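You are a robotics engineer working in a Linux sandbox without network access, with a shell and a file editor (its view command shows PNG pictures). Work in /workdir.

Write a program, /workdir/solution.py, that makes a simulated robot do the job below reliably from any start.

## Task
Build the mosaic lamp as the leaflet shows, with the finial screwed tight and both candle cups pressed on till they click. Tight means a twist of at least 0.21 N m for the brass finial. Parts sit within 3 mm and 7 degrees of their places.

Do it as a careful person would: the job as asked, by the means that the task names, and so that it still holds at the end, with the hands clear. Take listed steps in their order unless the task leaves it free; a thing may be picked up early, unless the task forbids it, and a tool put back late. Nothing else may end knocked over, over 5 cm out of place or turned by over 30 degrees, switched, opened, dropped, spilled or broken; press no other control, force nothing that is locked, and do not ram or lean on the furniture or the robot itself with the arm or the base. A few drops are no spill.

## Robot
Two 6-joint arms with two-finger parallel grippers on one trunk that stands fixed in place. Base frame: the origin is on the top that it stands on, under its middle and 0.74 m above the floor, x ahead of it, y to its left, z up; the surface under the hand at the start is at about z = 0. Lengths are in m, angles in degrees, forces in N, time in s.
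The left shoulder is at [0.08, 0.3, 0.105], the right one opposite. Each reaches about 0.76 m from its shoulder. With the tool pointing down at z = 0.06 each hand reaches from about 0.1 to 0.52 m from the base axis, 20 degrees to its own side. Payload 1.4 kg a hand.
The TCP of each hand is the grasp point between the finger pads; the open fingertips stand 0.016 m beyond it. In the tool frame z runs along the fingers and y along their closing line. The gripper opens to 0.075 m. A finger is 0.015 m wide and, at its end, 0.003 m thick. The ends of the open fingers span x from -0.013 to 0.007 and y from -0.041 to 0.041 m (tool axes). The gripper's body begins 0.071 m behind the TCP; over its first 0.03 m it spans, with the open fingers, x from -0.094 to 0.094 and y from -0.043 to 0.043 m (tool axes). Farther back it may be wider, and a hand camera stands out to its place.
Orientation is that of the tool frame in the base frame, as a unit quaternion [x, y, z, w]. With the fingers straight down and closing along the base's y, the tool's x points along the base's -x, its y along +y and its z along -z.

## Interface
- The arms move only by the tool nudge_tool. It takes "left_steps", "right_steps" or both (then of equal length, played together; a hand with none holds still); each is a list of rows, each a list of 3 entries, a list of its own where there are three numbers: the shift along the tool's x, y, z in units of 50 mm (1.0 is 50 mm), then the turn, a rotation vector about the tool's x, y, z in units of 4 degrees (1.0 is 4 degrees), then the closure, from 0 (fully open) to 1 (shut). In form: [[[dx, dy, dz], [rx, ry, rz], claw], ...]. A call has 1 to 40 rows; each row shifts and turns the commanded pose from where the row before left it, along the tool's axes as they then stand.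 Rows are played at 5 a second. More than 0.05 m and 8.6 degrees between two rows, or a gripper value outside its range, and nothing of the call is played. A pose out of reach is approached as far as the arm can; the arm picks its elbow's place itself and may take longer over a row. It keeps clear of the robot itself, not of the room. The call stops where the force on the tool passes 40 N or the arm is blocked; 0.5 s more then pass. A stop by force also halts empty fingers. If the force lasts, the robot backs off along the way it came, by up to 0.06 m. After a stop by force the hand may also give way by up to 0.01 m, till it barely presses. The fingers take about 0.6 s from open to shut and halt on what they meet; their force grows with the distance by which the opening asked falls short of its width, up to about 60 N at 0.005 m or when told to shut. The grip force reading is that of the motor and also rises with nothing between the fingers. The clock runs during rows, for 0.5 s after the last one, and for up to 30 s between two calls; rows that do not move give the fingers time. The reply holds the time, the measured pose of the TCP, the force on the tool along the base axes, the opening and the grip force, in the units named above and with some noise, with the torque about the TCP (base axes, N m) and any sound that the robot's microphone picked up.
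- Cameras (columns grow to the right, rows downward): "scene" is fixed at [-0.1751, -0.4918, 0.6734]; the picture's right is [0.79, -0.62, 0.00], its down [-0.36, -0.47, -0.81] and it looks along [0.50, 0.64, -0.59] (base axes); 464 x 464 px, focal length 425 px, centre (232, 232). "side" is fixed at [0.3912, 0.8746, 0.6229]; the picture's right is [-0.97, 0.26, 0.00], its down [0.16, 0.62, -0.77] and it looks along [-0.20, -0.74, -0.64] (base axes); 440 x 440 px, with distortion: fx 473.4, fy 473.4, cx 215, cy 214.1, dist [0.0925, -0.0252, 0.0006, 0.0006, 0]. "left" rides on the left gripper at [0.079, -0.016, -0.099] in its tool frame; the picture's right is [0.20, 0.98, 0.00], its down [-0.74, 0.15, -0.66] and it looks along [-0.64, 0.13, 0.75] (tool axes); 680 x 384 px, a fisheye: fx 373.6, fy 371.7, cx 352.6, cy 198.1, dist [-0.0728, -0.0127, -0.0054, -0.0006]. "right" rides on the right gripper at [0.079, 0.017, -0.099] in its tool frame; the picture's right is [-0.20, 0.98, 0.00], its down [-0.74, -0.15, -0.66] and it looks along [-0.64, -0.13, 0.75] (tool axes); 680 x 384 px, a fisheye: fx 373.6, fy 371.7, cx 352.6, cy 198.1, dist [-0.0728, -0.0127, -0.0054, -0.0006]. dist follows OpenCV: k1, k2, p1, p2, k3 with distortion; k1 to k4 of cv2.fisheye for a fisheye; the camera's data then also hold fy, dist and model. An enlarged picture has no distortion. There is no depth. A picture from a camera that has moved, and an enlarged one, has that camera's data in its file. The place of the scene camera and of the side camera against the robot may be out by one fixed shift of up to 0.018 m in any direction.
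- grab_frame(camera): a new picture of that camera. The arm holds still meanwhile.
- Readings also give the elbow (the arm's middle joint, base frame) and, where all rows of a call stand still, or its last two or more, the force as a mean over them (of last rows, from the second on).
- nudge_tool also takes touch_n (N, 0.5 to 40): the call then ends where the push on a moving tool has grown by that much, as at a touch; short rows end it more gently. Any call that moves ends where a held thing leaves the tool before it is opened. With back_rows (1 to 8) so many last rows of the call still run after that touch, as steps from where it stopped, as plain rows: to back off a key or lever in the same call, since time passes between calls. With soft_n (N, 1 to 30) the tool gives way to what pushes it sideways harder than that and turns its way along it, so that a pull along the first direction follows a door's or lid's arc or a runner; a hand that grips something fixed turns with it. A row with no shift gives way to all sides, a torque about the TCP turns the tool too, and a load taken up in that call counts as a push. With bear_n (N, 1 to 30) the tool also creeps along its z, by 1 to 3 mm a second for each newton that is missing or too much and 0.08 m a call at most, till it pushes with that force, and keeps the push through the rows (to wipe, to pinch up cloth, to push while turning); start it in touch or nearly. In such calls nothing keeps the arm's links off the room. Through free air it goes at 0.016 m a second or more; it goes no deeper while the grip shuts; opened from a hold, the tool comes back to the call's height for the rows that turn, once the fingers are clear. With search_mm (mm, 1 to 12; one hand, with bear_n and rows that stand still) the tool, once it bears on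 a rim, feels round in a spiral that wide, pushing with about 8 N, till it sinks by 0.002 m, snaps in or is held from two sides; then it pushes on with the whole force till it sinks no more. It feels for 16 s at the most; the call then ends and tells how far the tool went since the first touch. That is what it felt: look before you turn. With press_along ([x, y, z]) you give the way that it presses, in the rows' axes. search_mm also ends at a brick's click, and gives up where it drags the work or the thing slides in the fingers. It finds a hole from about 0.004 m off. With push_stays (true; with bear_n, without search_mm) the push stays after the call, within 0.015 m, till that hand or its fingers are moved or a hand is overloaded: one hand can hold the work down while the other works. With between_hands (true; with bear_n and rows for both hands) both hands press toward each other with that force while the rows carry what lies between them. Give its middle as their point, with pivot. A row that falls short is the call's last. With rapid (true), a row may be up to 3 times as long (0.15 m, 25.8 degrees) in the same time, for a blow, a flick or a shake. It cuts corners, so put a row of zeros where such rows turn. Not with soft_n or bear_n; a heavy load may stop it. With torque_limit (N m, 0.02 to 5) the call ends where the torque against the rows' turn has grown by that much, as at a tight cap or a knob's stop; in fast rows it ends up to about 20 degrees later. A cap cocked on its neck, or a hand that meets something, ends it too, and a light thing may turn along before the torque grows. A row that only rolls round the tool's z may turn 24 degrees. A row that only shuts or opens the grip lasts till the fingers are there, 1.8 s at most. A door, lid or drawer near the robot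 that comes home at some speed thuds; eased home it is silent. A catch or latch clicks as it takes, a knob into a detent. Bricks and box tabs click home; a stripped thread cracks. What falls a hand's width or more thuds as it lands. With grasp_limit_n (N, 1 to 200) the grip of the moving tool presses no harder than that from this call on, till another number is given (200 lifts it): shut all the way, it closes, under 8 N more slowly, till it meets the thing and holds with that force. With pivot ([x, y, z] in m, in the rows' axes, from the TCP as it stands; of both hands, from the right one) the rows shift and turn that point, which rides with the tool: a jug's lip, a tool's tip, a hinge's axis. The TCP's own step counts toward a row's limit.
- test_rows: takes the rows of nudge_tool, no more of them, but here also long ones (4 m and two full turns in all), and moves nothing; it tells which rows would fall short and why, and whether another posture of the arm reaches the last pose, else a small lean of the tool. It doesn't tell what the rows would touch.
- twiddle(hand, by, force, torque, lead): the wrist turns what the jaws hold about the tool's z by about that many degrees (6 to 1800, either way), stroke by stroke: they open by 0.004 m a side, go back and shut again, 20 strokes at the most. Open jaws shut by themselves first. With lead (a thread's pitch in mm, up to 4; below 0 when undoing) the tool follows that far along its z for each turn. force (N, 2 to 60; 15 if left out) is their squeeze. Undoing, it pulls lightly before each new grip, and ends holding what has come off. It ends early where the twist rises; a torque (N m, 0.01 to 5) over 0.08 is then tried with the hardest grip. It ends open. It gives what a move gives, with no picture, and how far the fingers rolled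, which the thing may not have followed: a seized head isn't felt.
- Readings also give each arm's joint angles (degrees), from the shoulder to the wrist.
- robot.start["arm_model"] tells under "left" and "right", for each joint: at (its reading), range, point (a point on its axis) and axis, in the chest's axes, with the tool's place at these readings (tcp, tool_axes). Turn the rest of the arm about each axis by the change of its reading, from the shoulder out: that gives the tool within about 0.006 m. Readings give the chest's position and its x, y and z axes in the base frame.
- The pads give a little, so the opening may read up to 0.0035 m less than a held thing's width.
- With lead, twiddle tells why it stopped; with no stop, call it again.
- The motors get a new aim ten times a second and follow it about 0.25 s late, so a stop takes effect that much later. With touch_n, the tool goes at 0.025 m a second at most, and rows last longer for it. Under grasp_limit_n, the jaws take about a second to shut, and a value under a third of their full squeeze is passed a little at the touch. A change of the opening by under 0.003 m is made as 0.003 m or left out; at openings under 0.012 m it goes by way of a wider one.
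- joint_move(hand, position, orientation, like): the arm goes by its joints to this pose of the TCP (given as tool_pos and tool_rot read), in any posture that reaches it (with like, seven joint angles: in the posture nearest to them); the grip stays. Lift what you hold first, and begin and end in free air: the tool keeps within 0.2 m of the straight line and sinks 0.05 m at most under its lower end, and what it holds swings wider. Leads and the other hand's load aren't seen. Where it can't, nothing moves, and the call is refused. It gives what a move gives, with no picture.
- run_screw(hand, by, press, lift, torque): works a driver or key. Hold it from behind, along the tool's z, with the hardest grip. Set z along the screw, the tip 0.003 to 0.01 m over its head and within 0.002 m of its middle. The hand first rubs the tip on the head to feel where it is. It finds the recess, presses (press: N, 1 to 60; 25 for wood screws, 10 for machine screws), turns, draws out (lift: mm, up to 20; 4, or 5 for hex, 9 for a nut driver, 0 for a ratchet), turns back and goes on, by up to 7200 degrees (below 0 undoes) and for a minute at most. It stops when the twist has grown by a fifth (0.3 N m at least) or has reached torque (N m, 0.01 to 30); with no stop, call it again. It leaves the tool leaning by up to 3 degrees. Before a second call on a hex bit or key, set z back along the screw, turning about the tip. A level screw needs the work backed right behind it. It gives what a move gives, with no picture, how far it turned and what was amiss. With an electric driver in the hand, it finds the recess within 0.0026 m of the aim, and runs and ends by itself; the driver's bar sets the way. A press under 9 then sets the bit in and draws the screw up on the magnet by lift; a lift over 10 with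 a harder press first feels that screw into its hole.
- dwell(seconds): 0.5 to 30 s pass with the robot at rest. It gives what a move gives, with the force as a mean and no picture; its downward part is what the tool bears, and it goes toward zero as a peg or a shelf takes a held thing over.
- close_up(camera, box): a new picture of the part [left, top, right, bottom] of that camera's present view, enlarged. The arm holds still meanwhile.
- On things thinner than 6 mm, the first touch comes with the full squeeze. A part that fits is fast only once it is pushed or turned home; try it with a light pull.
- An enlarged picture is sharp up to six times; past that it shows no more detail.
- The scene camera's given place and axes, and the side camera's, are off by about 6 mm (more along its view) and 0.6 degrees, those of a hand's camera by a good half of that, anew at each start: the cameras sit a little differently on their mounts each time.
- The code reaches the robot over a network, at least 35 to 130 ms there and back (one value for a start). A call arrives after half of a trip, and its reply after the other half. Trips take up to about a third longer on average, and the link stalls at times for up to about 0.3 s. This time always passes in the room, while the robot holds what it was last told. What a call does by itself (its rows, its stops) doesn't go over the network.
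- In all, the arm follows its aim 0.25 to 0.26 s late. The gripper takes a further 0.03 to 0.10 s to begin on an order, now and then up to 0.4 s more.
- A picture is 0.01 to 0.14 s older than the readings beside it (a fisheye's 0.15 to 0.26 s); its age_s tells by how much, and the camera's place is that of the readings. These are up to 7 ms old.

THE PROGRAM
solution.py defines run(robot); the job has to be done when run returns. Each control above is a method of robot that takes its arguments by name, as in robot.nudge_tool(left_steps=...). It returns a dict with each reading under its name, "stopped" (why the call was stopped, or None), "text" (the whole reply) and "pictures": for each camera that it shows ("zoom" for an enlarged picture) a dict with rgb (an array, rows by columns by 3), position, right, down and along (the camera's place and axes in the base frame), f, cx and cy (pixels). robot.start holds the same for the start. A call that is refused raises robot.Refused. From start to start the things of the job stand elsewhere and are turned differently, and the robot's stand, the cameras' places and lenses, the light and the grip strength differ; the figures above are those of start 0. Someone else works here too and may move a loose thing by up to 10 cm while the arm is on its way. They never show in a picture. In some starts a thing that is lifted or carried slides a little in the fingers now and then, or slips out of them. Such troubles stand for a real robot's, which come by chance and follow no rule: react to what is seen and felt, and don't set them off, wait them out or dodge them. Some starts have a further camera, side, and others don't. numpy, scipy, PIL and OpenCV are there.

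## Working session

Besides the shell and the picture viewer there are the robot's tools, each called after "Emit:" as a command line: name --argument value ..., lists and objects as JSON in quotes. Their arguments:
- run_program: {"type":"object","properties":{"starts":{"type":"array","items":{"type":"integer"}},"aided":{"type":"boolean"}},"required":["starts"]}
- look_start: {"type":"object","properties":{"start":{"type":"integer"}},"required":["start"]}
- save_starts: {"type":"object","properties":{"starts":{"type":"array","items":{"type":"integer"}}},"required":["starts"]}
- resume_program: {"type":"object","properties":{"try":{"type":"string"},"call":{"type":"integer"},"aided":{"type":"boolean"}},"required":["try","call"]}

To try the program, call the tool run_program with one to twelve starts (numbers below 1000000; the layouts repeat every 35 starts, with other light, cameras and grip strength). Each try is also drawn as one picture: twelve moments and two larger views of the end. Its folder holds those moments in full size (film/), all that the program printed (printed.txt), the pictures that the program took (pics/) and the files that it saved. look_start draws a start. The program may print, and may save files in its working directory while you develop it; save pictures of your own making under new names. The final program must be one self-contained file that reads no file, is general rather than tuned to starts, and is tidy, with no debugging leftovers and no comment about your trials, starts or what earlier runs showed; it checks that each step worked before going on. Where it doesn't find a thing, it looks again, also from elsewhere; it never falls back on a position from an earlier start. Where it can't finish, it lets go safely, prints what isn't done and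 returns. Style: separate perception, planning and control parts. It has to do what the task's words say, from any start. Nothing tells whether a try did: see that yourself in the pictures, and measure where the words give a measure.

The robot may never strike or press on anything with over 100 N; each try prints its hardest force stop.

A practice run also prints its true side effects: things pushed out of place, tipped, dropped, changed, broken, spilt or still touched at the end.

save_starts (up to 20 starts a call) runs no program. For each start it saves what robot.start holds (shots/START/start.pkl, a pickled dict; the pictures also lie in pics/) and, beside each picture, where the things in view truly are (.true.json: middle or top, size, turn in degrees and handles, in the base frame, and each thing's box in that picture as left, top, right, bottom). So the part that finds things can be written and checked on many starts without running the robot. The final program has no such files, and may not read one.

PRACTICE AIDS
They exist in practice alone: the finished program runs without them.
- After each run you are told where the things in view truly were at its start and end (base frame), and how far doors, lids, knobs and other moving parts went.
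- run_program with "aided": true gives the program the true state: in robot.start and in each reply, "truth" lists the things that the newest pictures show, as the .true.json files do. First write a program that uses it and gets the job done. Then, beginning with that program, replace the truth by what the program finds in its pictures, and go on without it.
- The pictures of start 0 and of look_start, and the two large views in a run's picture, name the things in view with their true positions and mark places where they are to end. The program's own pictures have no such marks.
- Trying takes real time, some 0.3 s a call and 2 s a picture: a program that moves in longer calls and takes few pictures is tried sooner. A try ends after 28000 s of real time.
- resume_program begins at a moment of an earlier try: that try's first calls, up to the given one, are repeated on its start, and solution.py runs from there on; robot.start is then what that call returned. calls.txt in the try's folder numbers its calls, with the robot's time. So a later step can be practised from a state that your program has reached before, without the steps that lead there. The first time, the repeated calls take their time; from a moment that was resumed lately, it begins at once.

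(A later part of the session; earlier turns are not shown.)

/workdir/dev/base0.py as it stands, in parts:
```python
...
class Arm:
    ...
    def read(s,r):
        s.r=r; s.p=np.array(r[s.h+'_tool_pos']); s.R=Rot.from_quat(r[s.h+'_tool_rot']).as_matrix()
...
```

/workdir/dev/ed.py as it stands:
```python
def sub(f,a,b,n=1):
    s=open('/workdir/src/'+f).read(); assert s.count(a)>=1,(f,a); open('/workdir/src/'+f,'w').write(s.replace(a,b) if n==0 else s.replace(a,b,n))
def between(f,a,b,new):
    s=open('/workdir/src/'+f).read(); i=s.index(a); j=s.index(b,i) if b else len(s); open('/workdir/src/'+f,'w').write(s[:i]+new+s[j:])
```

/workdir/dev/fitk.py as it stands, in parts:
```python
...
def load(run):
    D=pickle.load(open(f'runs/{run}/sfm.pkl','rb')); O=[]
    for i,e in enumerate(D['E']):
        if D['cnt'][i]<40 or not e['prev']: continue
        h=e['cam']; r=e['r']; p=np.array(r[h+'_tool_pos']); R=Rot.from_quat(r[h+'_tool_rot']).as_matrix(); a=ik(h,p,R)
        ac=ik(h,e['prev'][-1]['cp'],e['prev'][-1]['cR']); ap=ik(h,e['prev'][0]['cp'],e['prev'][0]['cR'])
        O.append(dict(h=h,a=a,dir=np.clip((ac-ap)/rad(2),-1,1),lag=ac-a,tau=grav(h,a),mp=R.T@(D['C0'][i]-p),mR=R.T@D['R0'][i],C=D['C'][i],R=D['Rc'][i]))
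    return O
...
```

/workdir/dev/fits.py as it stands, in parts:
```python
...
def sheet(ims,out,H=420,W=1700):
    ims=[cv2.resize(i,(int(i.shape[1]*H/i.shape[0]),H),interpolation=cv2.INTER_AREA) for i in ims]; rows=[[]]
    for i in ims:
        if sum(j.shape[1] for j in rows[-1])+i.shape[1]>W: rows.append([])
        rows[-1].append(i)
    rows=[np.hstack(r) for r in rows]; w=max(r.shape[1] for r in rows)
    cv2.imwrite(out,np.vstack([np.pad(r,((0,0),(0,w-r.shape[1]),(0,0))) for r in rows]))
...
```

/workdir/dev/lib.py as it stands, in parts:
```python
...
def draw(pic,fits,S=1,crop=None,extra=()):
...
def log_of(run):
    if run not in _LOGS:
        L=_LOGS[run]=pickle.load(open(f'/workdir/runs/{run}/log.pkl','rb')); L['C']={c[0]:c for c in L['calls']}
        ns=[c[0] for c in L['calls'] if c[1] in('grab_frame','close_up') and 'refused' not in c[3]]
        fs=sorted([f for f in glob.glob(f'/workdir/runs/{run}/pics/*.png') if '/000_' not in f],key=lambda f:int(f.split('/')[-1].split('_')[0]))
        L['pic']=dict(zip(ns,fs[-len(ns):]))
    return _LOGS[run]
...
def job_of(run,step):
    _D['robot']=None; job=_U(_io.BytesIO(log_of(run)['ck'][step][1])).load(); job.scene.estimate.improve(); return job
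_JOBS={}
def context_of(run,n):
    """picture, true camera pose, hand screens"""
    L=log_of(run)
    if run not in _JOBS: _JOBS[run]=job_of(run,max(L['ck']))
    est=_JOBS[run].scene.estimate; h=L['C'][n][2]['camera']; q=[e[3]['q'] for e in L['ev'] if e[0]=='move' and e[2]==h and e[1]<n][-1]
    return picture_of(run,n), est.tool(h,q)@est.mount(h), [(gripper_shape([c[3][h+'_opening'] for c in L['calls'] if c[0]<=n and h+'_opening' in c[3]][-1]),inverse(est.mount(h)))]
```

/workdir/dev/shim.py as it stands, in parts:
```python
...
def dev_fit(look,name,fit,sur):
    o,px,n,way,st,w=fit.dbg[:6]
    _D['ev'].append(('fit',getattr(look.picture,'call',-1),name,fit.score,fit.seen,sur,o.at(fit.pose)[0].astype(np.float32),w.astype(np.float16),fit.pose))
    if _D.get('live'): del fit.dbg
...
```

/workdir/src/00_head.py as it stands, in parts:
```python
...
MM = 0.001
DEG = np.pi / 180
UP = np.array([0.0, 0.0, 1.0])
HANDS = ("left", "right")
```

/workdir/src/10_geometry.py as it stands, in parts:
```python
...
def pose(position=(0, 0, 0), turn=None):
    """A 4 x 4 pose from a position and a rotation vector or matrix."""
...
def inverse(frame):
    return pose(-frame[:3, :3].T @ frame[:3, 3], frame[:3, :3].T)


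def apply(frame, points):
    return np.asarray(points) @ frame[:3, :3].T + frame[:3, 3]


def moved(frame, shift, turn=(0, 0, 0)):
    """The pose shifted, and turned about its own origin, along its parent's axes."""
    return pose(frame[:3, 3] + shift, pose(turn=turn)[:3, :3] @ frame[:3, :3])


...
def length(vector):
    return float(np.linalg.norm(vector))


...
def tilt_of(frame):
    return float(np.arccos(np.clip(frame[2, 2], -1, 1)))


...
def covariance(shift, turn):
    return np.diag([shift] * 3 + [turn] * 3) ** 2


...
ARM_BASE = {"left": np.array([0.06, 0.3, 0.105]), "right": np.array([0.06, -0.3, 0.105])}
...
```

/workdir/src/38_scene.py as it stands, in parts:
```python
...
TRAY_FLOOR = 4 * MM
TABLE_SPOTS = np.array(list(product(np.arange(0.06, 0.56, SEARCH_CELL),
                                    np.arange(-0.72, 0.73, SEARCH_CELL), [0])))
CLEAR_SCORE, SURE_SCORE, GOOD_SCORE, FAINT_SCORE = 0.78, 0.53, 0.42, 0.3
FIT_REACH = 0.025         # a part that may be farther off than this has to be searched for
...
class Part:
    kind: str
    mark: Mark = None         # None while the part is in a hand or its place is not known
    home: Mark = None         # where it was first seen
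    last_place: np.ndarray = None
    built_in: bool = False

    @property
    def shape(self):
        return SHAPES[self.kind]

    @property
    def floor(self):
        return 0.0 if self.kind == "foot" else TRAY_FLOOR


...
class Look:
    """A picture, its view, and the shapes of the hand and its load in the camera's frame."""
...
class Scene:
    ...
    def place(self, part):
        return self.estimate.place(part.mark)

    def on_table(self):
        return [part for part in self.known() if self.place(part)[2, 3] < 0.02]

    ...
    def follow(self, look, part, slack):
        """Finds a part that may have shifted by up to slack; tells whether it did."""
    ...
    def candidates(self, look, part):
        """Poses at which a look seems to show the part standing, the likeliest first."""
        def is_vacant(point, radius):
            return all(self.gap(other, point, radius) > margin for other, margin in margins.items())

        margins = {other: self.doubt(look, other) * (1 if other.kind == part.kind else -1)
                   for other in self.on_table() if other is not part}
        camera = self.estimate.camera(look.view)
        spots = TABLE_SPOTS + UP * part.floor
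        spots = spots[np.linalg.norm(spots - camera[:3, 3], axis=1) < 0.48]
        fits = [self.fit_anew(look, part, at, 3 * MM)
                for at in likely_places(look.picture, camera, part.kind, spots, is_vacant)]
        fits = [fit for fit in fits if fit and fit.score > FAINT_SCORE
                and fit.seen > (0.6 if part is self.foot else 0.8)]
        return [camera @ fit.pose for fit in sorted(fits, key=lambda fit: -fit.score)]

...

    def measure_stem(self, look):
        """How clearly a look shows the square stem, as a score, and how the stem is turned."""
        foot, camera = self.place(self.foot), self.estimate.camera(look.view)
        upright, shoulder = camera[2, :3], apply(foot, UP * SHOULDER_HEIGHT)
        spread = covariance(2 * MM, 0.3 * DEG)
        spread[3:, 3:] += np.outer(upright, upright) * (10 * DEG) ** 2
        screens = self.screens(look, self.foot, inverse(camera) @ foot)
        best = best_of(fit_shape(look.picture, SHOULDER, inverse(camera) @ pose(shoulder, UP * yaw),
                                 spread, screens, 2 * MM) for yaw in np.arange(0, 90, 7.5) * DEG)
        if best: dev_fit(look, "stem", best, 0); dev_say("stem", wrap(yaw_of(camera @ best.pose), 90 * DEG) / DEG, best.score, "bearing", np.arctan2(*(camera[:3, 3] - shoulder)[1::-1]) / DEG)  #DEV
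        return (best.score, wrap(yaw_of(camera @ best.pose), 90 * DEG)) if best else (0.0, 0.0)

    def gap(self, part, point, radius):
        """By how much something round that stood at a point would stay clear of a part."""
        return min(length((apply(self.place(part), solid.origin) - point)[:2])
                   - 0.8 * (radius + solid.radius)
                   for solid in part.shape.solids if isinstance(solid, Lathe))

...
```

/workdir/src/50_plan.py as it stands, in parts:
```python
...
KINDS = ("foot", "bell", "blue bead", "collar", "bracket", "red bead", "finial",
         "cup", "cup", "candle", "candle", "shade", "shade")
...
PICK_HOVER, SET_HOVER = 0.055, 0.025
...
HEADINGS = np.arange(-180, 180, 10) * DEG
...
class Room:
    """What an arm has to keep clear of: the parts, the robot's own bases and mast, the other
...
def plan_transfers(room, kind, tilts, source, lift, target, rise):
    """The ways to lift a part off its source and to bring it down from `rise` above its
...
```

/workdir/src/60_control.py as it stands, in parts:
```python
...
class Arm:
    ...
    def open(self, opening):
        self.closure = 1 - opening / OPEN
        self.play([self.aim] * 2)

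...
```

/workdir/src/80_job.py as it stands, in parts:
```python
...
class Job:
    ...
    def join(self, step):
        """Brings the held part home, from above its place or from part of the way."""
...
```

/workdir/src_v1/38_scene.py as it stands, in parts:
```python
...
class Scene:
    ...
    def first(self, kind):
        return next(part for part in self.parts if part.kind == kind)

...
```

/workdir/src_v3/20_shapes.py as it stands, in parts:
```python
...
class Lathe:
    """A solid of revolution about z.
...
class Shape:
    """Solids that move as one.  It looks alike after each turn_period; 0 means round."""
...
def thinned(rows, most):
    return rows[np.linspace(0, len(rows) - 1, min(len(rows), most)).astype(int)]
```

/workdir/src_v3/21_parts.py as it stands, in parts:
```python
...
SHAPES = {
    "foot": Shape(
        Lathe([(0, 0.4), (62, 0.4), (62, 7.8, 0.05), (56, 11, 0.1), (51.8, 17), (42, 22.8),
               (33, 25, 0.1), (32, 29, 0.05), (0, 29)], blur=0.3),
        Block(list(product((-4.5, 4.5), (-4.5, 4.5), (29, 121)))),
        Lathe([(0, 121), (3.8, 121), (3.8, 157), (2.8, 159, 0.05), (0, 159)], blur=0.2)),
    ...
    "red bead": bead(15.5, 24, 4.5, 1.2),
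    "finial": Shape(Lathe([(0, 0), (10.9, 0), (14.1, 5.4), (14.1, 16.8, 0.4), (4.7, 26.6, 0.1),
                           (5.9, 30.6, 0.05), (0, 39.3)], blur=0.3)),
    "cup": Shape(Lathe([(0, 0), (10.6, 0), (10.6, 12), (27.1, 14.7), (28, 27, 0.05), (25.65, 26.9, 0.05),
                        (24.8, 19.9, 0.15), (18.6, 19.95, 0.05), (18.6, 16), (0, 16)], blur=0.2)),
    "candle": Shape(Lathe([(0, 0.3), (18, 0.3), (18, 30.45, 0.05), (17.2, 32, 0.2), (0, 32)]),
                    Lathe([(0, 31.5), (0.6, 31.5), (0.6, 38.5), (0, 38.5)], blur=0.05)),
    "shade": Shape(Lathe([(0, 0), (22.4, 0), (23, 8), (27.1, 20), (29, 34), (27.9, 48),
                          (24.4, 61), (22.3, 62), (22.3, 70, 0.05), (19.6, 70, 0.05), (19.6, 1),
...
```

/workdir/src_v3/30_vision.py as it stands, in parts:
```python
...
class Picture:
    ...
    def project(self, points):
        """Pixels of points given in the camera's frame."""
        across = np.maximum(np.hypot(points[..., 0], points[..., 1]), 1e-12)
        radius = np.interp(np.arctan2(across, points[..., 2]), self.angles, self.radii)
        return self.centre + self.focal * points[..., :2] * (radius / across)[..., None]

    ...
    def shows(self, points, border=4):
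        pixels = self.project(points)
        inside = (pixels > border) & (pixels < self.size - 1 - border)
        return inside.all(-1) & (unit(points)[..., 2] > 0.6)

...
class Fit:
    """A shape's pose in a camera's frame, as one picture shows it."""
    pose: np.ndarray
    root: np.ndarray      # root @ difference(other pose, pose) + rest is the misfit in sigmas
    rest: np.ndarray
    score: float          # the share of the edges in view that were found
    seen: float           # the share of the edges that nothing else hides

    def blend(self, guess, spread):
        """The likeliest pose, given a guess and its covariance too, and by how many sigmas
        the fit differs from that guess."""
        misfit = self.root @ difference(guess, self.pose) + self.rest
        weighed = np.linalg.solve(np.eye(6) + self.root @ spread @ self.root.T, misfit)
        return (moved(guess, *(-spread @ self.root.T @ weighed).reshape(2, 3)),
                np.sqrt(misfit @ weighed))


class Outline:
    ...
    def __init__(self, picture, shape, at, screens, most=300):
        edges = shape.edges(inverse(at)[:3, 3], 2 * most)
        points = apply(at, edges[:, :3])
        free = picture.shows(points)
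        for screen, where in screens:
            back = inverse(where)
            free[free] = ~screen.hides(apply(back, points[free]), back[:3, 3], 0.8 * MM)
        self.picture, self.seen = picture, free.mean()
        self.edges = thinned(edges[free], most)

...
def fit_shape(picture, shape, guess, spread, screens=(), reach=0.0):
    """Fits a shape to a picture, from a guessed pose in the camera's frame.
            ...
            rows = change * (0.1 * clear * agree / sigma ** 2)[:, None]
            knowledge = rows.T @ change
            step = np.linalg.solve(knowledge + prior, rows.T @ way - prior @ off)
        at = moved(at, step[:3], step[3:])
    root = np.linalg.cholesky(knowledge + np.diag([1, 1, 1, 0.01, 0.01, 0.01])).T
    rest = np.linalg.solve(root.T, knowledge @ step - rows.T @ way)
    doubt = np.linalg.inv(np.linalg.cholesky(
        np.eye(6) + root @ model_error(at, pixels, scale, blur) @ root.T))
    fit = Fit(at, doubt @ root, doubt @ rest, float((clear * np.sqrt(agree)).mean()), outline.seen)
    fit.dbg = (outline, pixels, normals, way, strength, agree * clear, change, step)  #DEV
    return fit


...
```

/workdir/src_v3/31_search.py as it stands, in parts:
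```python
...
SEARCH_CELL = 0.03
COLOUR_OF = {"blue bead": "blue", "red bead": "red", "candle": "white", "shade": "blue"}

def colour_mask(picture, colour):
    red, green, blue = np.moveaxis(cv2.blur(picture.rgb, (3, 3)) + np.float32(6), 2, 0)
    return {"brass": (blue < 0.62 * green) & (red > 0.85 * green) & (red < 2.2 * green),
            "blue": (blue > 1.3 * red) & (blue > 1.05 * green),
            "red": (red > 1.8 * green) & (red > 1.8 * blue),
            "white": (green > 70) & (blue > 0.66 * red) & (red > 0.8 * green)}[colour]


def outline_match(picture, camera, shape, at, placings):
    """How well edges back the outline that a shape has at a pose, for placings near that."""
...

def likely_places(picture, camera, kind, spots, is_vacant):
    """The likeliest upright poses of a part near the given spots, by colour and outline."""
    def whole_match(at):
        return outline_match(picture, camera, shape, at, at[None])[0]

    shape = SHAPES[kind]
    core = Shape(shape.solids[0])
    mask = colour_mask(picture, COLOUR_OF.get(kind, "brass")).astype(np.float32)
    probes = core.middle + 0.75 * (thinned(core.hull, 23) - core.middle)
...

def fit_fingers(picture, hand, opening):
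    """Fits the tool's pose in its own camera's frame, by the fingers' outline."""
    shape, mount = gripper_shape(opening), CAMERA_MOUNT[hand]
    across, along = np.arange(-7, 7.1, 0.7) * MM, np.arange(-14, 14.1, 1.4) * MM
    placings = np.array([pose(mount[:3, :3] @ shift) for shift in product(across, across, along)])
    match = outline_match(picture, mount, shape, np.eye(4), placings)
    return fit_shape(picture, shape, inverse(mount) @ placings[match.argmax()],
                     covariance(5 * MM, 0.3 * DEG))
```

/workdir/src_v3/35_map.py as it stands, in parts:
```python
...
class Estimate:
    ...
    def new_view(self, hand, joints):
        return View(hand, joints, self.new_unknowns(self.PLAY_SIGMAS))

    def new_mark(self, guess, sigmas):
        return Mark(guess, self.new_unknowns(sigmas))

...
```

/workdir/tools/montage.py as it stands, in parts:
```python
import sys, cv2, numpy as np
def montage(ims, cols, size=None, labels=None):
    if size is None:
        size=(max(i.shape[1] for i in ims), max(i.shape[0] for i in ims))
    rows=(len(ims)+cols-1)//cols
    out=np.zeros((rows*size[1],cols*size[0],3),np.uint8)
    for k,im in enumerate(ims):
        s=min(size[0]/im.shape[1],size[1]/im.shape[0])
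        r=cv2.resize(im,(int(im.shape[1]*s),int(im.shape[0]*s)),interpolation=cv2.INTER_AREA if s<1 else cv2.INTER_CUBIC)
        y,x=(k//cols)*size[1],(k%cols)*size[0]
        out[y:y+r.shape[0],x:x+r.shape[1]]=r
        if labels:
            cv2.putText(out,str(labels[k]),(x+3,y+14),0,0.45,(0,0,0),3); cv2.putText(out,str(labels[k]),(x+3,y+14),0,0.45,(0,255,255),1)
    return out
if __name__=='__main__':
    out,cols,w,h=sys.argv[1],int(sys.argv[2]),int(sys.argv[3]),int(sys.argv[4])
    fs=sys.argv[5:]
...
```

```bash
cd /workdir && grep -h "\] right off\|\] left off" runs/015_*/say.txt | cut -c1-150 | head -20; cat > dev/t_feas.py <<'E'
exec(open('dev/lib.py').read())
import json
NAME={'blue bead':'blue eye','candle':'votive','shade':'mosaic shade'}
def scene_of(s,run):
    job=job_of(run,6); sc=job.scene; th={}
    for f in glob.glob(f'shots/{s}/pics/*.true.json'):
        for t in json.load(open(f))['things']: th[(t['name'],*t['centre'])]=t
    th=list(th.values()); shift=None
    for p in sc.parts:
        t=next(t for t in th if NAME.get(p.kind,p.kind) in t['name'] and 'tray' not in t['name']); th.remove(t)
        at=pose((*t['centre'][:2],p.floor),UP*t['yaw']*DEG*bool(p.shape.turn_period))
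        if p.kind=='foot': shift=(at-sc.place(p))[:3,3]
        p.home=sc.estimate.new_mark(at,[1e-4]*6)
        p.mark=sc.estimate.new_mark(moved(sc.place(p),shift),[1e-4]*6) if p.built_in else p.home
    sc.work_area=[sc.estimate.place(p.home)[:3,3] for p in sc.parts]; sc.obstacles=[]
    return job
if __name__=='__main__' and 't_feas' in sys.argv[0]:
  for s in range(35):
    o=[]
    for run in ('015_start15','015_start28','015_start13'):
        job=scene_of(s,run); sc=job.scene
        p=min(sc.parts[7:9],key=lambda p:length(sc.place(p)[:2,3]-ARM_BASE['right'][:2])); at=sc.place(p)
        P=plan_transfers(Room(sc,p),'cup',np.arange(-40,46,5)*DEG,at,PICK_HOVER,at,PICK_HOVER)
        o.append(' '.join('%s:%d'%(h[0],len(Q))+('(%d %.2f)'%Q[0].dbg[1:3] if Q else '') for h in HANDS for Q in [[q for q in P if q.hand==h]]))
    print(s,(at[:2,3]*1e3).round(),' | '.join(o))
E
python3 dev/t_feas.py
```

```text
[68 92s] left off [-0.4  0.3 -0.1  1.9  1.8 -1.8] base [ 1.5  0.2 -1.9] [-0.  -0.6 -0. ] mount [-6.1  1.5 -3.4]
[68 92s] right off [-0.2 -0.2  0.5  0.7  0.6 -5.7] base [-0.3 -0.7 -4. ] [ 0.1 -1.3 -0. ] mount [-0.8  0.6  5.4]
[69 92s] left off [ 0.1  0.2 -0.2  1.1  0.3  0.4] base [ 2.2 -2.1 -1.5] [-0.  -0.5  0. ] mount [-2.4  0.3  1.9]
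[69 92s] right off [ 0.3 -0.3  0.5 -1.1 -0.3  4.6] base [-2.4  1.7 -3.3] [-0.  -1.1  0. ] mount [ 2.7 -0.6 -2.1]
[77 100s] left off [-0.8 -0.  -0.5 -2.9 -2.5 -1.4] base [-8.4  2.3  0.4] [ 0.2 -0.1 -0. ] mount [ 0.7 -1.2 -3.9]
[77 100s] right off [-1.1 -0.7  0.6  5.2 -1.2  1.5] base [10.4  1.4 -7.3] [-0.3 -0.6 -0. ] mount [ 0.7 -2.8 -5.1]
[69 95s] left off [ 0.   0.3 -0.4 -1.   0.2  0.5] base [-0.8  0.1 -2.1] [-0.1 -0.6  0. ] mount [-1.5 -4.5  2.5]
[69 95s] right off [-0.1 -0.4 -0.1 -1.   0.6  0.4] base [ 0.7  0.1 -4.1] [ 0.  -0.8 -0. ] mount [ 0.1  3.2 -2.2]
[76 98s] left off [ 0.8 -0.   0.1  3.4 -1.5  3.5] base [ 2.9  2.3 -3.1] [ 0.1 -0.5  0. ] mount [-3.7 -0.7 -1.4]
[76 98s] right off [-0.7 -0.2  0.5  0.8  3.5 -0.8] base [-2.4 -4.5 -3.7] [-0.1 -1.1 -0. ] mount [ 2.7 -0.1  2.7]
[75 100s] left off [ 0.  -0.3  0.1 -2.7 -1.2  1.9] base [-2.  -0.5 -1. ] [ 0.3 -0.5 -0. ] mount [ 0.2  1.7 -1.5]
[75 100s] right off [-0.1  0.   0.6 -1.7 -2.  -0. ] base [ 0.7  2.4 -0.8] [-0.1 -1.  -0. ] mount [ 1.7  1.5 -3.4]
[67 94s] left off [-0.2  0.4  0.2  1.4  2.2  1.3] base [ 1.  -2.2 -1.8] [ 0.1 -1.  -0. ] mount [-2.  -0.5  2.8]
[67 94s] right off [ 0.1  0.   0.2 -0.2  0.7  2.8] base [-1.3  1.2 -4.1] [-0.  -1.3  0. ] mount [-1.3  1.   2.2]
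[67 94s] left off [ 0.7  0.6 -0.1  2.1 -0.6 -2.6] base [ 2.7 -1.2 -3.8] [ 0.1 -1.   0. ] mount [-1.3 -0.3  2. ]
[67 94s] right off [-0.1 -0.1  0.5 -0.2  1.5  0.4] base [-2.3  0.5 -3. ] [-0.1 -1.3 -0. ] mount [-0.6  3.4 -6.3]
[72 102s] left off [ 0.1  0.2 -0.1  1.1  1.8 -1.3] base [ 0.1 -3.3 -2.3] [-0.1 -0.9  0. ] mount [ 1.1 -1.2 -5. ]
[72 102s] right off [ 0.2 -0.   0.4 -1.   0.   0.1] base [-1.3  3.7 -3.3] [-0.2 -1.4  0. ] mount [ 2.4 -3.7  2.7]
[68 93s] left off [-0.3  0.3 -0.2 -1.6 -0.7  1.5] base [-2.5  1.3 -0.4] [ 0.2 -0.6 -0. ] mount [ 0.7 -0.2  0.8]
[68 93s] right off [-0.4 -0.2  0.4  0.9 -0.4 -1.7] base [ 3.9 -0.5 -3.8] [ 0.  -1.1 -0. ] mount [1.4 0.8 8.6]
0 [ 228. -140.] l:72(20 0.84) r:201(10 0.84) | l:77(20 0.84) r:195(10 0.84) | l:99(15 0.81) r:189(10 0.83)
1 [ 206. -141.] l:87(15 0.76) r:201(10 0.84) | l:95(15 0.77) r:198(10 0.83) | l:119(15 0.78) r:195(10 0.83)
2 [ 217. -146.] l:72(20 0.85) r:203(10 0.85) | l:81(20 0.85) r:199(10 0.84) | l:91(15 0.81) r:192(10 0.83)Traceback (most recent call last):
  File "/workdir/dev/t_feas.py", line 21, in <module>
    job=scene_of(s,run); sc=job.scene
  File "/workdir/dev/t_feas.py", line 10, in scene_of
    t=next(t for t in th if NAME.get(p.kind,p.kind) in t['name'] and 'tray' not in t['name']); th.remove(t)
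StopIteration
```

```bash
cd /workdir && python3 - <<'E'
s=open('dev/t_feas.py').read()
s=s.replace("""and 'tray' not in t['name']); th.remove(t)""","""and 'tray' not in t['name']),None)
        if t: th.remove(t)
        elif p.kind=='foot': t=dict(centre=(.285,-.07),yaw=0)
        else: p.mark=None; print('missing',p.kind,end=' '); continue""").replace("t=next(t for","t=next((t for").replace("p=min(sc.parts[7:9],","p=min([p for p in sc.parts[7:9] if p.mark],").replace("range(35)","range(3,35)")
open('dev/t_feas.py','w').write(s)
E
python3 dev/t_feas.py
```

```text
3 [ 178. -280.] l:0 r:12(-25 0.50) | l:0 r:29(-10 0.52) | l:1(45 0.59) r:42(0 0.57)
4 [ 167. -280.] l:0 r:1(-30 0.02) | l:0 r:9(-25 0.39) | l:0 r:18(-20 0.43)
5 [ 178. -280.] l:0 r:8(-25 0.49) | l:0 r:25(-10 0.51) | l:1(45 0.58) r:37(0 0.56)
6 [ 185. -265.] l:1(45 0.60) r:36(0 0.51) | l:5(45 0.60) r:58(0 0.72) | l:8(45 0.72) r:94(5 0.72)
7 [ 222. -148.] l:67(20 0.83) r:198(10 0.84) | l:73(20 0.84) r:195(10 0.84) | l:86(20 0.84) r:190(10 0.83)
8 [ 178. -280.] l:0 r:8(-25 0.49) | l:0 r:24(-10 0.51) | l:1(45 0.58) r:36(0 0.56)
9 [ 178. -280.] l:0 r:8(-25 0.49) | l:0 r:25(-10 0.51) | l:1(45 0.58) r:37(0 0.56)
10 [ 178. -280.] l:0 r:8(-25 0.49) | l:0 r:24(-10 0.51) | l:1(45 0.58) r:36(0 0.56)
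11 [ 187. -284.] l:0 r:16(0 0.37) | l:0 r:39(5 0.58) | l:3(45 0.27) r:52(10 0.64)
12 [ 178. -280.] l:0 r:6(-20 0.39) | l:0 r:23(-10 0.52) | l:1(45 0.58) r:34(0 0.56)
13 [ 178. -280.] l:0 r:11(-25 0.50) | l:0 r:29(-10 0.52) | l:1(45 0.59) r:41(0 0.57)
14 [ 179. -280.] l:0 r:11(-25 0.51) | l:0 r:26(-10 0.55) | l:1(45 0.61) r:41(0 0.59)
15 [ 180. -277.] l:0 r:16(-25 0.50) | l:2(45 0.20) r:33(0 0.54) | l:3(45 0.63) r:48(5 0.61)
16 [ 178. -338.] l:0 r:12(-10 0.48) | l:0 r:22(0 0.61) | l:0 r:42(0 0.66)
17 [ 187. -282.] l:0 r:17(-10 0.47) | l:1(45 0.02) r:45(5 0.61) | l:3(45 0.27) r:66(10 0.63)
18 [ 172. -277.] l:0 r:5(-25 0.29) | l:0 r:15(-15 0.42) | l:0 r:20(-10 0.46)
19 [ 221. -137.] l:77(15 0.79) r:199(10 0.84) | l:97(15 0.79) r:195(10 0.84) | l:118(15 0.81) r:192(10 0.83)
20 [ 174. -280.] l:0 r:5(-25 0.37) | l:0 r:17(-25 0.51) | l:1(45 0.27) r:28(-10 0.52)
21 [ 171. -243.] l:3(45 0.72) r:21(-10 0.46) | l:7(40 0.73) r:48(0 0.63) | l:8(40 0.75) r:50(5 0.62)
22 [ 187. -265.] l:1(45 0.49) r:36(0 0.59) | l:5(40 0.61) r:68(5 0.67) | l:13(45 0.72) r:112(5 0.74)
23 [ 178. -269.] l:1(45 0.26) r:13(-15 0.47) | l:1(45 0.61) r:32(5 0.48) | l:3(45 0.60) r:47(5 0.57)
24 [ 166. -260.] l:0 r:5(-35 0.44) | l:3(45 0.53) r:17(-10 0.38) | l:3(45 0.68) r:30(-5 0.50)
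25 [ 229. -141.] l:66(20 0.76) r:191(10 0.84) | l:69(20 0.76) r:189(10 0.83) | l:85(15 0.72) r:184(10 0.83)
26 [ 167. -275.] l:0 r:2(-30 0.02) | l:0 r:15(-25 0.41) | l:0 r:23(-20 0.47)
27 [ 180. -259.] l:3(45 0.65) r:26(-5 0.55) | l:3(45 0.66) r:33(-5 0.67) | l:6(45 0.67) r:60(0 0.69)
28 [ 166. -282.] l:0 r:1(-30 0.15) | l:0 r:7(-25 0.35) | l:0 r:16(-25 0.43)
29 [ 172. -274.] l:0 r:3(-25 0.32) | l:1(45 0.07) r:11(-15 0.46) | l:0 r:18(0 0.31)
30 [ 166. -286.] l:0 r:0 | l:0 r:6(-25 0.32) | l:0 r:18(-25 0.42)
31 [ 178. -280.] l:0 r:8(-25 0.49) | l:0 r:24(-10 0.51) | l:1(45 0.58) r:36(0 0.56)
32 [ 168. -280.] l:0 r:0 | l:0 r:5(-25 0.31) | l:0 r:14(-20 0.43)
33 [ 171. -272.] l:0 r:7(-25 0.28) | l:1(45 0.34) r:20(-15 0.51) | l:1(45 0.20) r:30(0 0.41)
34 [ 188. -252.] l:3(45 0.69) r:48(0 0.70) | l:14(40 0.69) r:127(10 0.70) | l:16(35 0.66) r:140(10 0.71)
```

```bash
cd /workdir && sed -e 's/range(3,35)/(4,16,26,28,30,32)/' -e 's/np.arange(-40,46,5)\*DEG,at,PICK_HOVER,at,PICK_HOVER/np.arange(-55,66,5)*DEG,at,.035,at,.035/' dev/t_feas.py > /tmp/t_feas2.py && python3 /tmp/t_feas2.py
```

```text
4 [ 167. -280.] l:0 r:1(-30 0.02) | l:1(45 0.41) r:9(-25 0.45) | l:1(45 0.43) r:18(-25 0.53)
16 [ 178. -338.] l:0 r:12(-5 0.45) | l:0 r:22(0 0.63) | l:0 r:40(0 0.69)
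26 [ 167. -275.] l:0 r:2(-30 0.02) | l:1(45 0.35) r:14(-25 0.48) | l:1(45 0.50) r:22(-20 0.56)
28 [ 166. -282.] l:0 r:1(-30 0.16) | l:0 r:7(-25 0.41) | l:0 r:14(-25 0.51)
30 [ 166. -286.] l:0 r:0 | l:0 r:7(-25 0.38) | l:0 r:19(-25 0.50)
32 [ 168. -280.] l:0 r:0 | l:1(45 0.43) r:5(-25 0.37) | l:1(45 0.46) r:14(-20 0.45)
```

```bash
cd /workdir && python3 - <<'E'
exec(open('dev/ed.py').read())
f='21_parts.py'
sub(f,'''Lathe([(0, 0), (10.9, 0), (14.1, 5.4), (14.1, 16.8, 0.4), (4.7, 26.6, 0.1),
                           (5.9, 30.6, 0.05), (0, 39.3)]''','''Lathe([(0, 9), (4.1, 9), (4.1, 0, 0.2), (10.9, 0, 0.3), (14.1, 5.4),
                           (14.1, 16.8, 0.4), (4.7, 26.6, 0.1), (5.9, 30.6, 0.05), (0, 39.3)]''')
sub(f,'(0, 0.3), (18, 0.3), (18, 30.45','(0, 0.3), (18, 0.3, 0.1), (18, 30.45')
sub(f,'(0, 0), (22.4, 0), (23, 8)','(0, 0), (22.4, 0, 0.4), (23, 8)')
f='30_vision.py'
sub(f,'''that nothing else hides
''','''that nothing else hides
    extent: int           # how many of them that is
''')
sub(f,'self.picture, self.seen = picture, free.mean()','self.picture, self.seen, self.extent = picture, free.mean(), free.sum()')
sub(f,'''    fit = Fit(at, doubt @ root, doubt @ rest, float((clear * np.sqrt(agree)).mean()), outline.seen)
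''','''    score = float((clear * np.sqrt(agree)).mean())
    fit = Fit(at, doubt @ root, doubt @ rest, score, outline.seen, outline.extent)
''')
f='31_search.py'
between(f,'def likely_places(','def fit_fingers','''def matches(picture, camera, kind, spots, stances):
    """Poses of a part's core near the spots, in each of the stances, with how well they match
    the picture in colour and outline; the best first."""
    core, back, found = Shape(SHAPES[kind].solids[0]), inverse(camera), []
    mask = colour_mask(picture, COLOUR_OF.get(kind, "brass")).astype(np.float32)
    probes = core.middle + 0.75 * (thinned(core.hull, 23) - core.middle)
    share = 0.6 if kind == "candle" else 0.35
    steps = np.arange(-SEARCH_CELL / 2, SEARCH_CELL / 2, 2 * MM)
    cell = np.array(list(product(steps, steps, [0])))
    for spot, stance in product(spots[picture.shows(apply(back, spots + core.middle), -20)], stances):
        pixels = picture.project(apply(back, (spot + cell)[:, None] + apply(stance, probes)))
        coloured = cv2.remap(mask, pixels.astype(np.float32), None, cv2.INTER_NEAREST).mean(1) > share
        if coloured.any():
            placings = np.tile(stance, (coloured.sum(), 1, 1))
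            placings[:, :3, 3] += spot + cell[coloured]
            match = outline_match(picture, camera, core, moved(stance, spot), placings)
            found.append((match.max(), placings[match.argmax()]))
    return [at for match, at in sorted(found, key=lambda entry: -entry[0]) if match > 0.22]


def apart(poses, point, spacing, most):
    """The first few poses in which a point of a shape lies apart from where it did before."""
    taken = []
    for at in poses:
        if all(length(apply(at, point) - apply(other, point)) > spacing for other in taken):
            taken.append(at)
        if len(taken) == most:
            break
    return taken


def likely_places(picture, camera, kind, spots, is_vacant):
    """The likeliest upright poses of a part near the given spots."""
    def whole_match(at):
        return outline_match(picture, camera, shape, at, at[None])[0]

    shape = SHAPES[kind]
    radius, turns = shape.solids[0].radius, np.arange(0, shape.turn_period or DEG, 3 * DEG)
    vacant = (at for at in matches(picture, camera, kind, spots, [np.eye(4)])
              if is_vacant(at[:3, 3], radius))
    poses = [max((moved(at, 0, yaw * UP) for yaw in turns), key=whole_match)
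             for at in apart(vacant, shape.middle, 1.6 * radius, 10)]
    return sorted(poses, key=whole_match, reverse=True)[:3]


def lying(shape, tilt, heading):
    """The pose in which a tilted shape touches z = 0, with its middle over the origin."""
    at = pose(turn=Rotation.from_euler("yz", [tilt, heading]).as_matrix()) @ pose(-shape.middle)
    return moved(at, -UP * apply(at, shape.hull)[:, 2].min())


''')
E
cat > dev/t_fall.py <<'E'
exec(open('dev/lib.py').read()); exec(open('dev/fits.py').read().split('\n',2)[2])
import time
run=sys.argv[1]; L=log_of(run); ims=[]
for s in [e[2].split() for e in L['ev'] if e[0]=='say' and 'DATA' in e[2]]:
    i,n,m=map(int,s[3:6]); c=np.array(s[6:9],float); kind=KINDS[i]; sh=SHAPES[kind]
    pic,cam,scr=context_of(run,n); sc=_JOBS[run].scene
    spots=TABLE_SPOTS+UP*TRAY_FLOOR; spots=spots[np.linalg.norm(spots-cam[:3,3],axis=1)<.36]
    spots=np.array([p for p in spots if all(sc.gap(o,p,0)>0 for o in sc.on_table())])
    t=time.time(); M=matches(pic,cam,kind,spots,[lying(sh,90*DEG,h) for h in HEADINGS[::3]])
    A=apart((a for a in M if all(sc.gap(o,apply(a,sh.middle),sh.radius)>0 for o in sc.on_table())),sh.middle,1.6*sh.radius,4)
    print(kind,n,len(spots),len(M),'%.1fs'%(time.time()-t),[int(length(apply(a,sh.middle)-c)*1e3) for a in A],s[9:])
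E
python3 dev/t_fall.py 016_start24
```

```text
finial 89 219 152 1.0s [8, 119, 20, 56] ['76', '119']
finial 94 144 301 1.4s [167, 162, 13, 234] ['76', '119']
finial 98 200 228 1.1s [201, 8, 178, 111] ['76', '119']
blue bead 132 222 32 0.6s [6] ['5', '72']
blue bead 137 146 48 0.6s [8] ['5', '72']
blue bead 141 199 0 0.4s [] ['5', '72']
candle 171 160 158 3.2s [1, 129, 127, 111] ['40', '90']
candle 175 198 294 4.0s [1, 207, 125, 179] ['40', '90']
candle 179 159 169 2.1s [1, 82, 96, 239] ['40', '90']
shade 199 179 89 1.0s [6, 198] ['51', '90']
shade 203 230 156 1.3s [5, 165, 59, 166] ['51', '90']
shade 207 230 36 0.7s [6, 110] ['51', '90']
```

```bash
cd /workdir && python3 - <<'E'
exec(open('dev/ed.py').read())
f='30_vision.py'
sub(f,'''    def blend(self, guess''','''    @property
    def evidence(self):
        """Grows with each edge that was found, and falls with each that was missed."""
        return (self.score - 0.4) * self.extent

    def blend(self, guess''')
f='38_scene.py'
sub(f,'''    def measure_stem(self''','''    def fallen_places(self, look, part):
        """Points at which a look seems to show the part lying, the likeliest first."""
        camera, shape = self.estimate.camera(look.view), part.shape
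        others = self.on_table()
        poses = matches(look.picture, camera, part.kind, spots_near(camera, 0.36) + UP * part.floor,
                        [lying(shape, 90 * DEG, heading) for heading in BEARINGS])
        vacant = (at for at in poses if all(
            self.gap(other, apply(at, shape.middle), 0.7 * shape.radius) > 0 for other in others))
        return [apply(at, shape.middle) for at in apart(vacant, shape.middle, 1.6 * shape.radius, 3)]

    def fit_freely(self, look, part, at, rounds):
        """Fits a part near a pose in the room, leaving it free to tilt."""
        fit, seen = None, inverse(self.estimate.camera(look.view)) @ at
        screens = self.screens(look, part, seen)
        for reach in 8 * MM / 2 ** np.arange(rounds):
            fit = fit_shape(look.picture, part.shape, seen, covariance(4 * MM, 10 * DEG), screens, reach)
            seen = fit.pose if fit else seen
        return fit

    def fallen_poses(self, look, part, point):
        """The poses in which a part may lie at a point, to judge by a close-up."""
        def strongest(poses, rounds, most):
            fits = sorted(filter(None, (self.fit_freely(look, part, at, rounds) for at in poses)),
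                          key=lambda fit: -fit.score)[:most]
            if rounds > 1 and fits: dev_fit(look, "fallen " + part.kind, fits[0], 0)  #DEV
            return {fit.score: self.estimate.camera(look.view) @ fit.pose for fit in fits}

        guesses = [moved(lying(part.shape, *angles), [*point[:2], part.floor])
                   for angles in [(0, 0), *product(np.arange(30, 121, 30) * DEG, BEARINGS)]]
        found = strongest(strongest(guesses, 1, 8).values(), 4, 3)
        return [at for score, at in found.items() if score > SURE_SCORE]

    def settle(self, looks, part, poses):
        """Gives a part that one of the poses, or its reverse, which all the looks bear out best."""
        def backing(fits):
            return sum(fit.evidence for fit in fits if fit)

        reverse = pose(UP * part.shape.solids[0].top, (0, np.pi, 0))
        fits = max(([self.fit_freely(look, part, guess, 3) for look in looks]
                    for at in poses for guess in (at, at @ reverse)), key=backing)
        good = [(look, fit) for look, fit in zip(looks, fits) if fit and fit.score > GOOD_SCORE]
        if len(good) > 1:
            look, fit = max(good, key=lambda pair: pair[1].evidence)
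            at = self.estimate.camera(look.view) @ fit.pose
            level = lying(part.shape, tilt_of(at), np.arctan2(at[1, 2], at[0, 2]))
            part.mark = self.estimate.new_mark(pose(at[:3, 3], level[:3, :3]), [3 * MM] * 3 + [3 * DEG] * 3)
            for look, _ in good:
                self.follow(look, part, 2 * MM)

    def measure_stem(self''')
sub(f,'''        spots = TABLE_SPOTS + UP * part.floor
        spots = spots[np.linalg.norm(spots - camera[:3, 3], axis=1) < 0.48]
''','''        spots = spots_near(camera, 0.48) + UP * part.floor
''')
sub(f,'''TABLE_SPOTS = np.array(list(product(np.arange(0.06, 0.56, SEARCH_CELL),
                                    np.arange(-0.72, 0.73, SEARCH_CELL), [0])))
''','''BEARINGS = np.arange(0, 360, 30) * DEG
''')
sub('31_search.py','''def colour_mask''','''def spots_near(camera, distance):
    """The middles of the table's cells that lie within a distance of a camera."""
    spots = np.array(list(product(np.arange(0.06, 0.56, SEARCH_CELL),
                                  np.arange(-0.72, 0.73, SEARCH_CELL), [0])))
    return spots[np.linalg.norm(spots - camera[:3, 3], axis=1) < distance]


def colour_mask''')
E
cat > dev/t_fall.py <<'E'
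exec(open('dev/lib.py').read()); exec(open('dev/fits.py').read().split('\n',2)[2])
import time
run=sys.argv[1]; L=log_of(run); ims=[]
def look_of(n):
    pic,cam,scr=context_of(run,n); h=L['C'][n][2]['camera']; q=[e[3]['q'] for e in L['ev'] if e[0]=='move' and e[2]==h and e[1]<n][-1]
    return Look(pic,_JOBS[run].scene.estimate.new_view(h,q),scr)
D={}
for s in [e[2].split() for e in L['ev'] if e[0]=='say' and 'DATA' in e[2]]: D.setdefault(int(s[3]),[]).append(s)
for i,S in D.items():
    looks=[look_of(int(s[5])) for s in S]; sc=_JOBS[run].scene; part=sc.parts[i]; c=np.array(S[0][6:9],float); poses=[]
    show=lambda at:'%.0f/%.0f%s'%(tilt_of(at)/DEG,np.arctan2(at[1,2],at[0,2])/DEG,((apply(at,part.shape.middle)-c)*1e3).round().astype(int))
    for s,look in zip(S,looks):
        t=time.time(); P=sc.fallen_places(look_of(int(s[4])),part); p=min(P+[c+.012],key=lambda p:length(p-c))
        F=sc.fallen_poses(look,part,p); poses+=F; print(part.kind,s[5],'%.1fs'%(time.time()-t),'%.2f'%_D['ev'][-1][3],*map(show,F))
    t=time.time()
    for at in poses[::3]:
        for g in (at,at@pose(UP*part.shape.solids[0].top,(0,np.pi,0))): print('     ',show(g),['%.2f %.0f'%(f.score,f.evidence) for f in (sc.fit_freely(l,part,g,3) for l in looks) if f])
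    if poses: sc.settle(looks,part,poses)
    print('  ->',part.mark and show(sc.place(part)),'true tilt',S[0][10],'%.1fs'%(time.time()-t))
    ims+=[draw(l.picture,[sc.fit(l,part,.1)] if part.mark else []) for l in looks]; part.mark=None
sheet(ims,'/tmp/a.png',H=280)
E
python3 dev/t_fall.py 016_start24
```

```text
finial 90 3.6s 0.78 119/94[-7 -1  1]
finial 95 4.2s 0.73 116/97[-6  1 -2]
finial 99 3.6s 0.81 120/95[-7  4  3]
      119/94[-7 -1  1] ['0.78 78', '0.73 86', '0.81 81']
      61/-86[-7 -1  1] ['0.56 29', '0.34 -11', '0.33 -15']
  -> 118/95[-5  1  0] true tilt 119 2.1s
blue bead 133 2.6s 0.43
blue bead 138 3.2s 0.72 108/103[-8  1  1] 72/-77[-7  1  1]
blue bead 142 1.8s 0.56 130/63[-1  5 -1]
      108/103[-8  1  1] ['0.73 108', '0.72 82', '0.95 11']
      72/-77[-8  1  1] ['0.74 110', '0.72 81', '0.95 11']
  -> 108/104[-7  1  1] true tilt 72 1.8s
candle 172 5.7s 0.79 91/130[-2  6 -2] 88/-50[1 1 0]
candle 176 6.5s 0.75 91/130[-2  5 -2] 91/130[-2  5 -1] 87/-49[2 1 0]
candle 180 4.8s 0.72 91/130[-3  5  0] 89/-50[1 0 1]
      91/130[-2  6 -2] ['0.79 119', '0.71 95', '0.72 94']
      89/-50[ 2  1 -2] ['0.77 98', '0.62 60', '0.64 67']
      91/130[-2  5 -1] ['0.79 119', '0.75 107', '0.72 95']
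      89/-50[ 2  0 -1] ['0.76 98', '0.62 60', '0.63 66']
      89/-50[1 0 1] ['0.76 98', '0.62 60', '0.63 66']
      91/130[-3  5  1] ['0.78 116', '0.73 101', '0.72 94']
  -> 91/130[-2  6 -1] true tilt 90 4.7s
shade 200 3.7s 0.53
shade 204 4.0s 0.78 89/-39[-1  1 -1] 89/146[-4  0  1]
shade 208 3.4s 0.70 87/-38[-2  3 -1]
      89/-39[-1  1 -1] ['0.76 151', '0.78 110', '0.76 138']
      91/141[-1  1 -1] ['0.81 204', '0.79 108', '0.73 140']
  -> 90/142[-2  2  0] true tilt 90 2.4s
```

View /tmp/a.png

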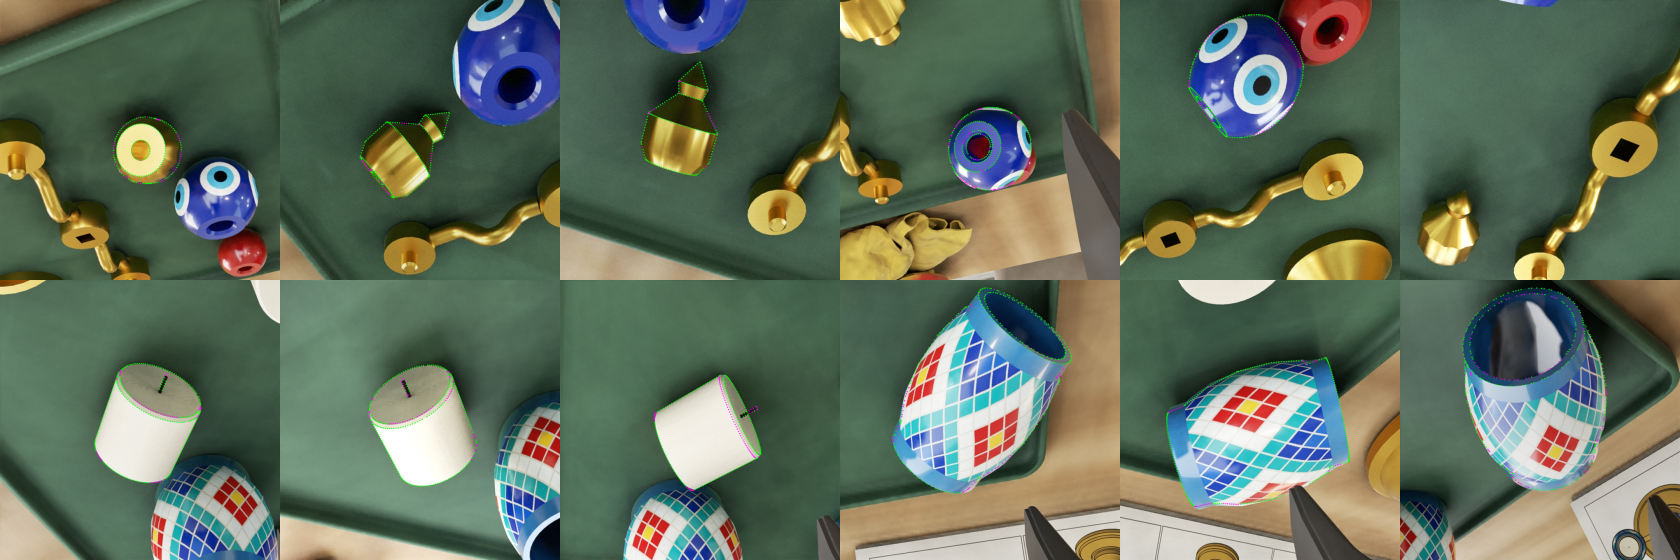

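```bash
cd /workdir && cat > /tmp/t.py <<'E'
exec(open('dev/lib.py').read()); exec(open('dev/fits.py').read().split('\n',2)[2])
L=log_of('016_start24')
e=[e for e in L['ev'] if e[0]=='move' and e[1]==190][0][3]; at=e['tool']@e['grip']; print(at[:3,2],np.arctan2(at[1,2],at[0,2])/DEG,at[:3,3])
ims=[]
for n in (200,204,208):
    pic,cam,scr=context_of('016_start24',n); c=np.array([.303,-.224,.032]); im=pic.rgb[...,::-1].copy(); P=pic.project(apply(inverse(cam),[c,c+.035*np.array([np.cos(141*DEG),np.sin(141*DEG),0])])).astype(int); cv2.arrowedLine(im,tuple(P[0]),tuple(P[1]),(0,0,0),2); ims.append(im); print(im.shape)
sheet(ims,'/tmp/a.png',H=600,W=1900)
E
python3 /tmp/t.py; sed -n 1,40p dev/prof3.py
```

```text
[-0.74  0.62  0.27] 140.01104522857185 [ 0.33 -0.26  0.06]
(680, 680, 3)
(680, 680, 3)
(680, 680, 3)
exec(open('/workdir/dev/fits.py').read())
def samples(runs,names,minscore,only=None):
    out=[]
    for r in runs:
        L=log_of(r); seen=set()
        for e in L['ev']:
            if e[0]=='fit' and e[2] in names and e[3]>minscore and L['C'][e[1]][1]=='close_up' and e[1] not in seen and e[4]>0.5:
                seen.add(e[1]); pic,cam,scr=context_of(r,e[1]); at=cam@e[8]; H=SHAPES[names[0]].height
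                out.append((pic,inverse(cam)@pose(apply(at,UP*H)-UP*H,UP*yaw_of(at)),scr,r,e[1]))
    return out
def refine(S,prof,rounds=3,tilt=0.4):
    for it in range(rounds):
        sh=Shape(Lathe(prof,blur=0.2)); rows={}; fits=[]
        for pic,at,scr,r,n in S:
            f=fit_shape(pic,sh,at,covariance(3*MM,tilt*DEG),scr,1.5*MM); fits.append(f)
            o=Outline(pic,sh,f.pose,scr,2000); px,nr,ch,sc=o.at(f.pose); way,st=nearest_edges(pic,px,nr,1+0.9*MM*sc,1.0)
            R=f.pose[:3,:3]; rad=unit(o.edges[:,:3]*[1,1,0])@R.T
            for t,w,s,a,b,k in zip(o.edges[:,7],way,st,(ch[:,:3]*rad).sum(1),ch[:,:3]@R[:,2],sc):
                if s>0.15 and abs(t-round(t))<1e-6: rows.setdefault(int(t),[]).append((a/k,b/k,w/k/MM,s))
        print('scores',np.array([f.score for f in fits]))
        new=[list(p) for p in prof]
        for t,v in sorted(rows.items()):
            v=np.array(v); x=np.zeros(2)
            for _ in range(8):
                w=v[:,3]/(v[:,3]+.5)/(1+((v[:,2]-v[:,:2]@x)/0.2)**2); x=np.linalg.solve((v[:,:2].T*w)@v[:,:2]+np.eye(2),(v[:,:2].T*w)@v[:,2])
            new[t][0]=round(new[t][0]+x[0],2); new[t][1]=round(new[t][1]+x[1],2); print('  ',t,len(v),'agree %.2f'%(abs(v[:,2]-v[:,:2]@x)<.25).mean(),[float(a) for a in new[t]]) if it==rounds-1 else 0
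        prof=[tuple(p) for p in new]
    return fits
```

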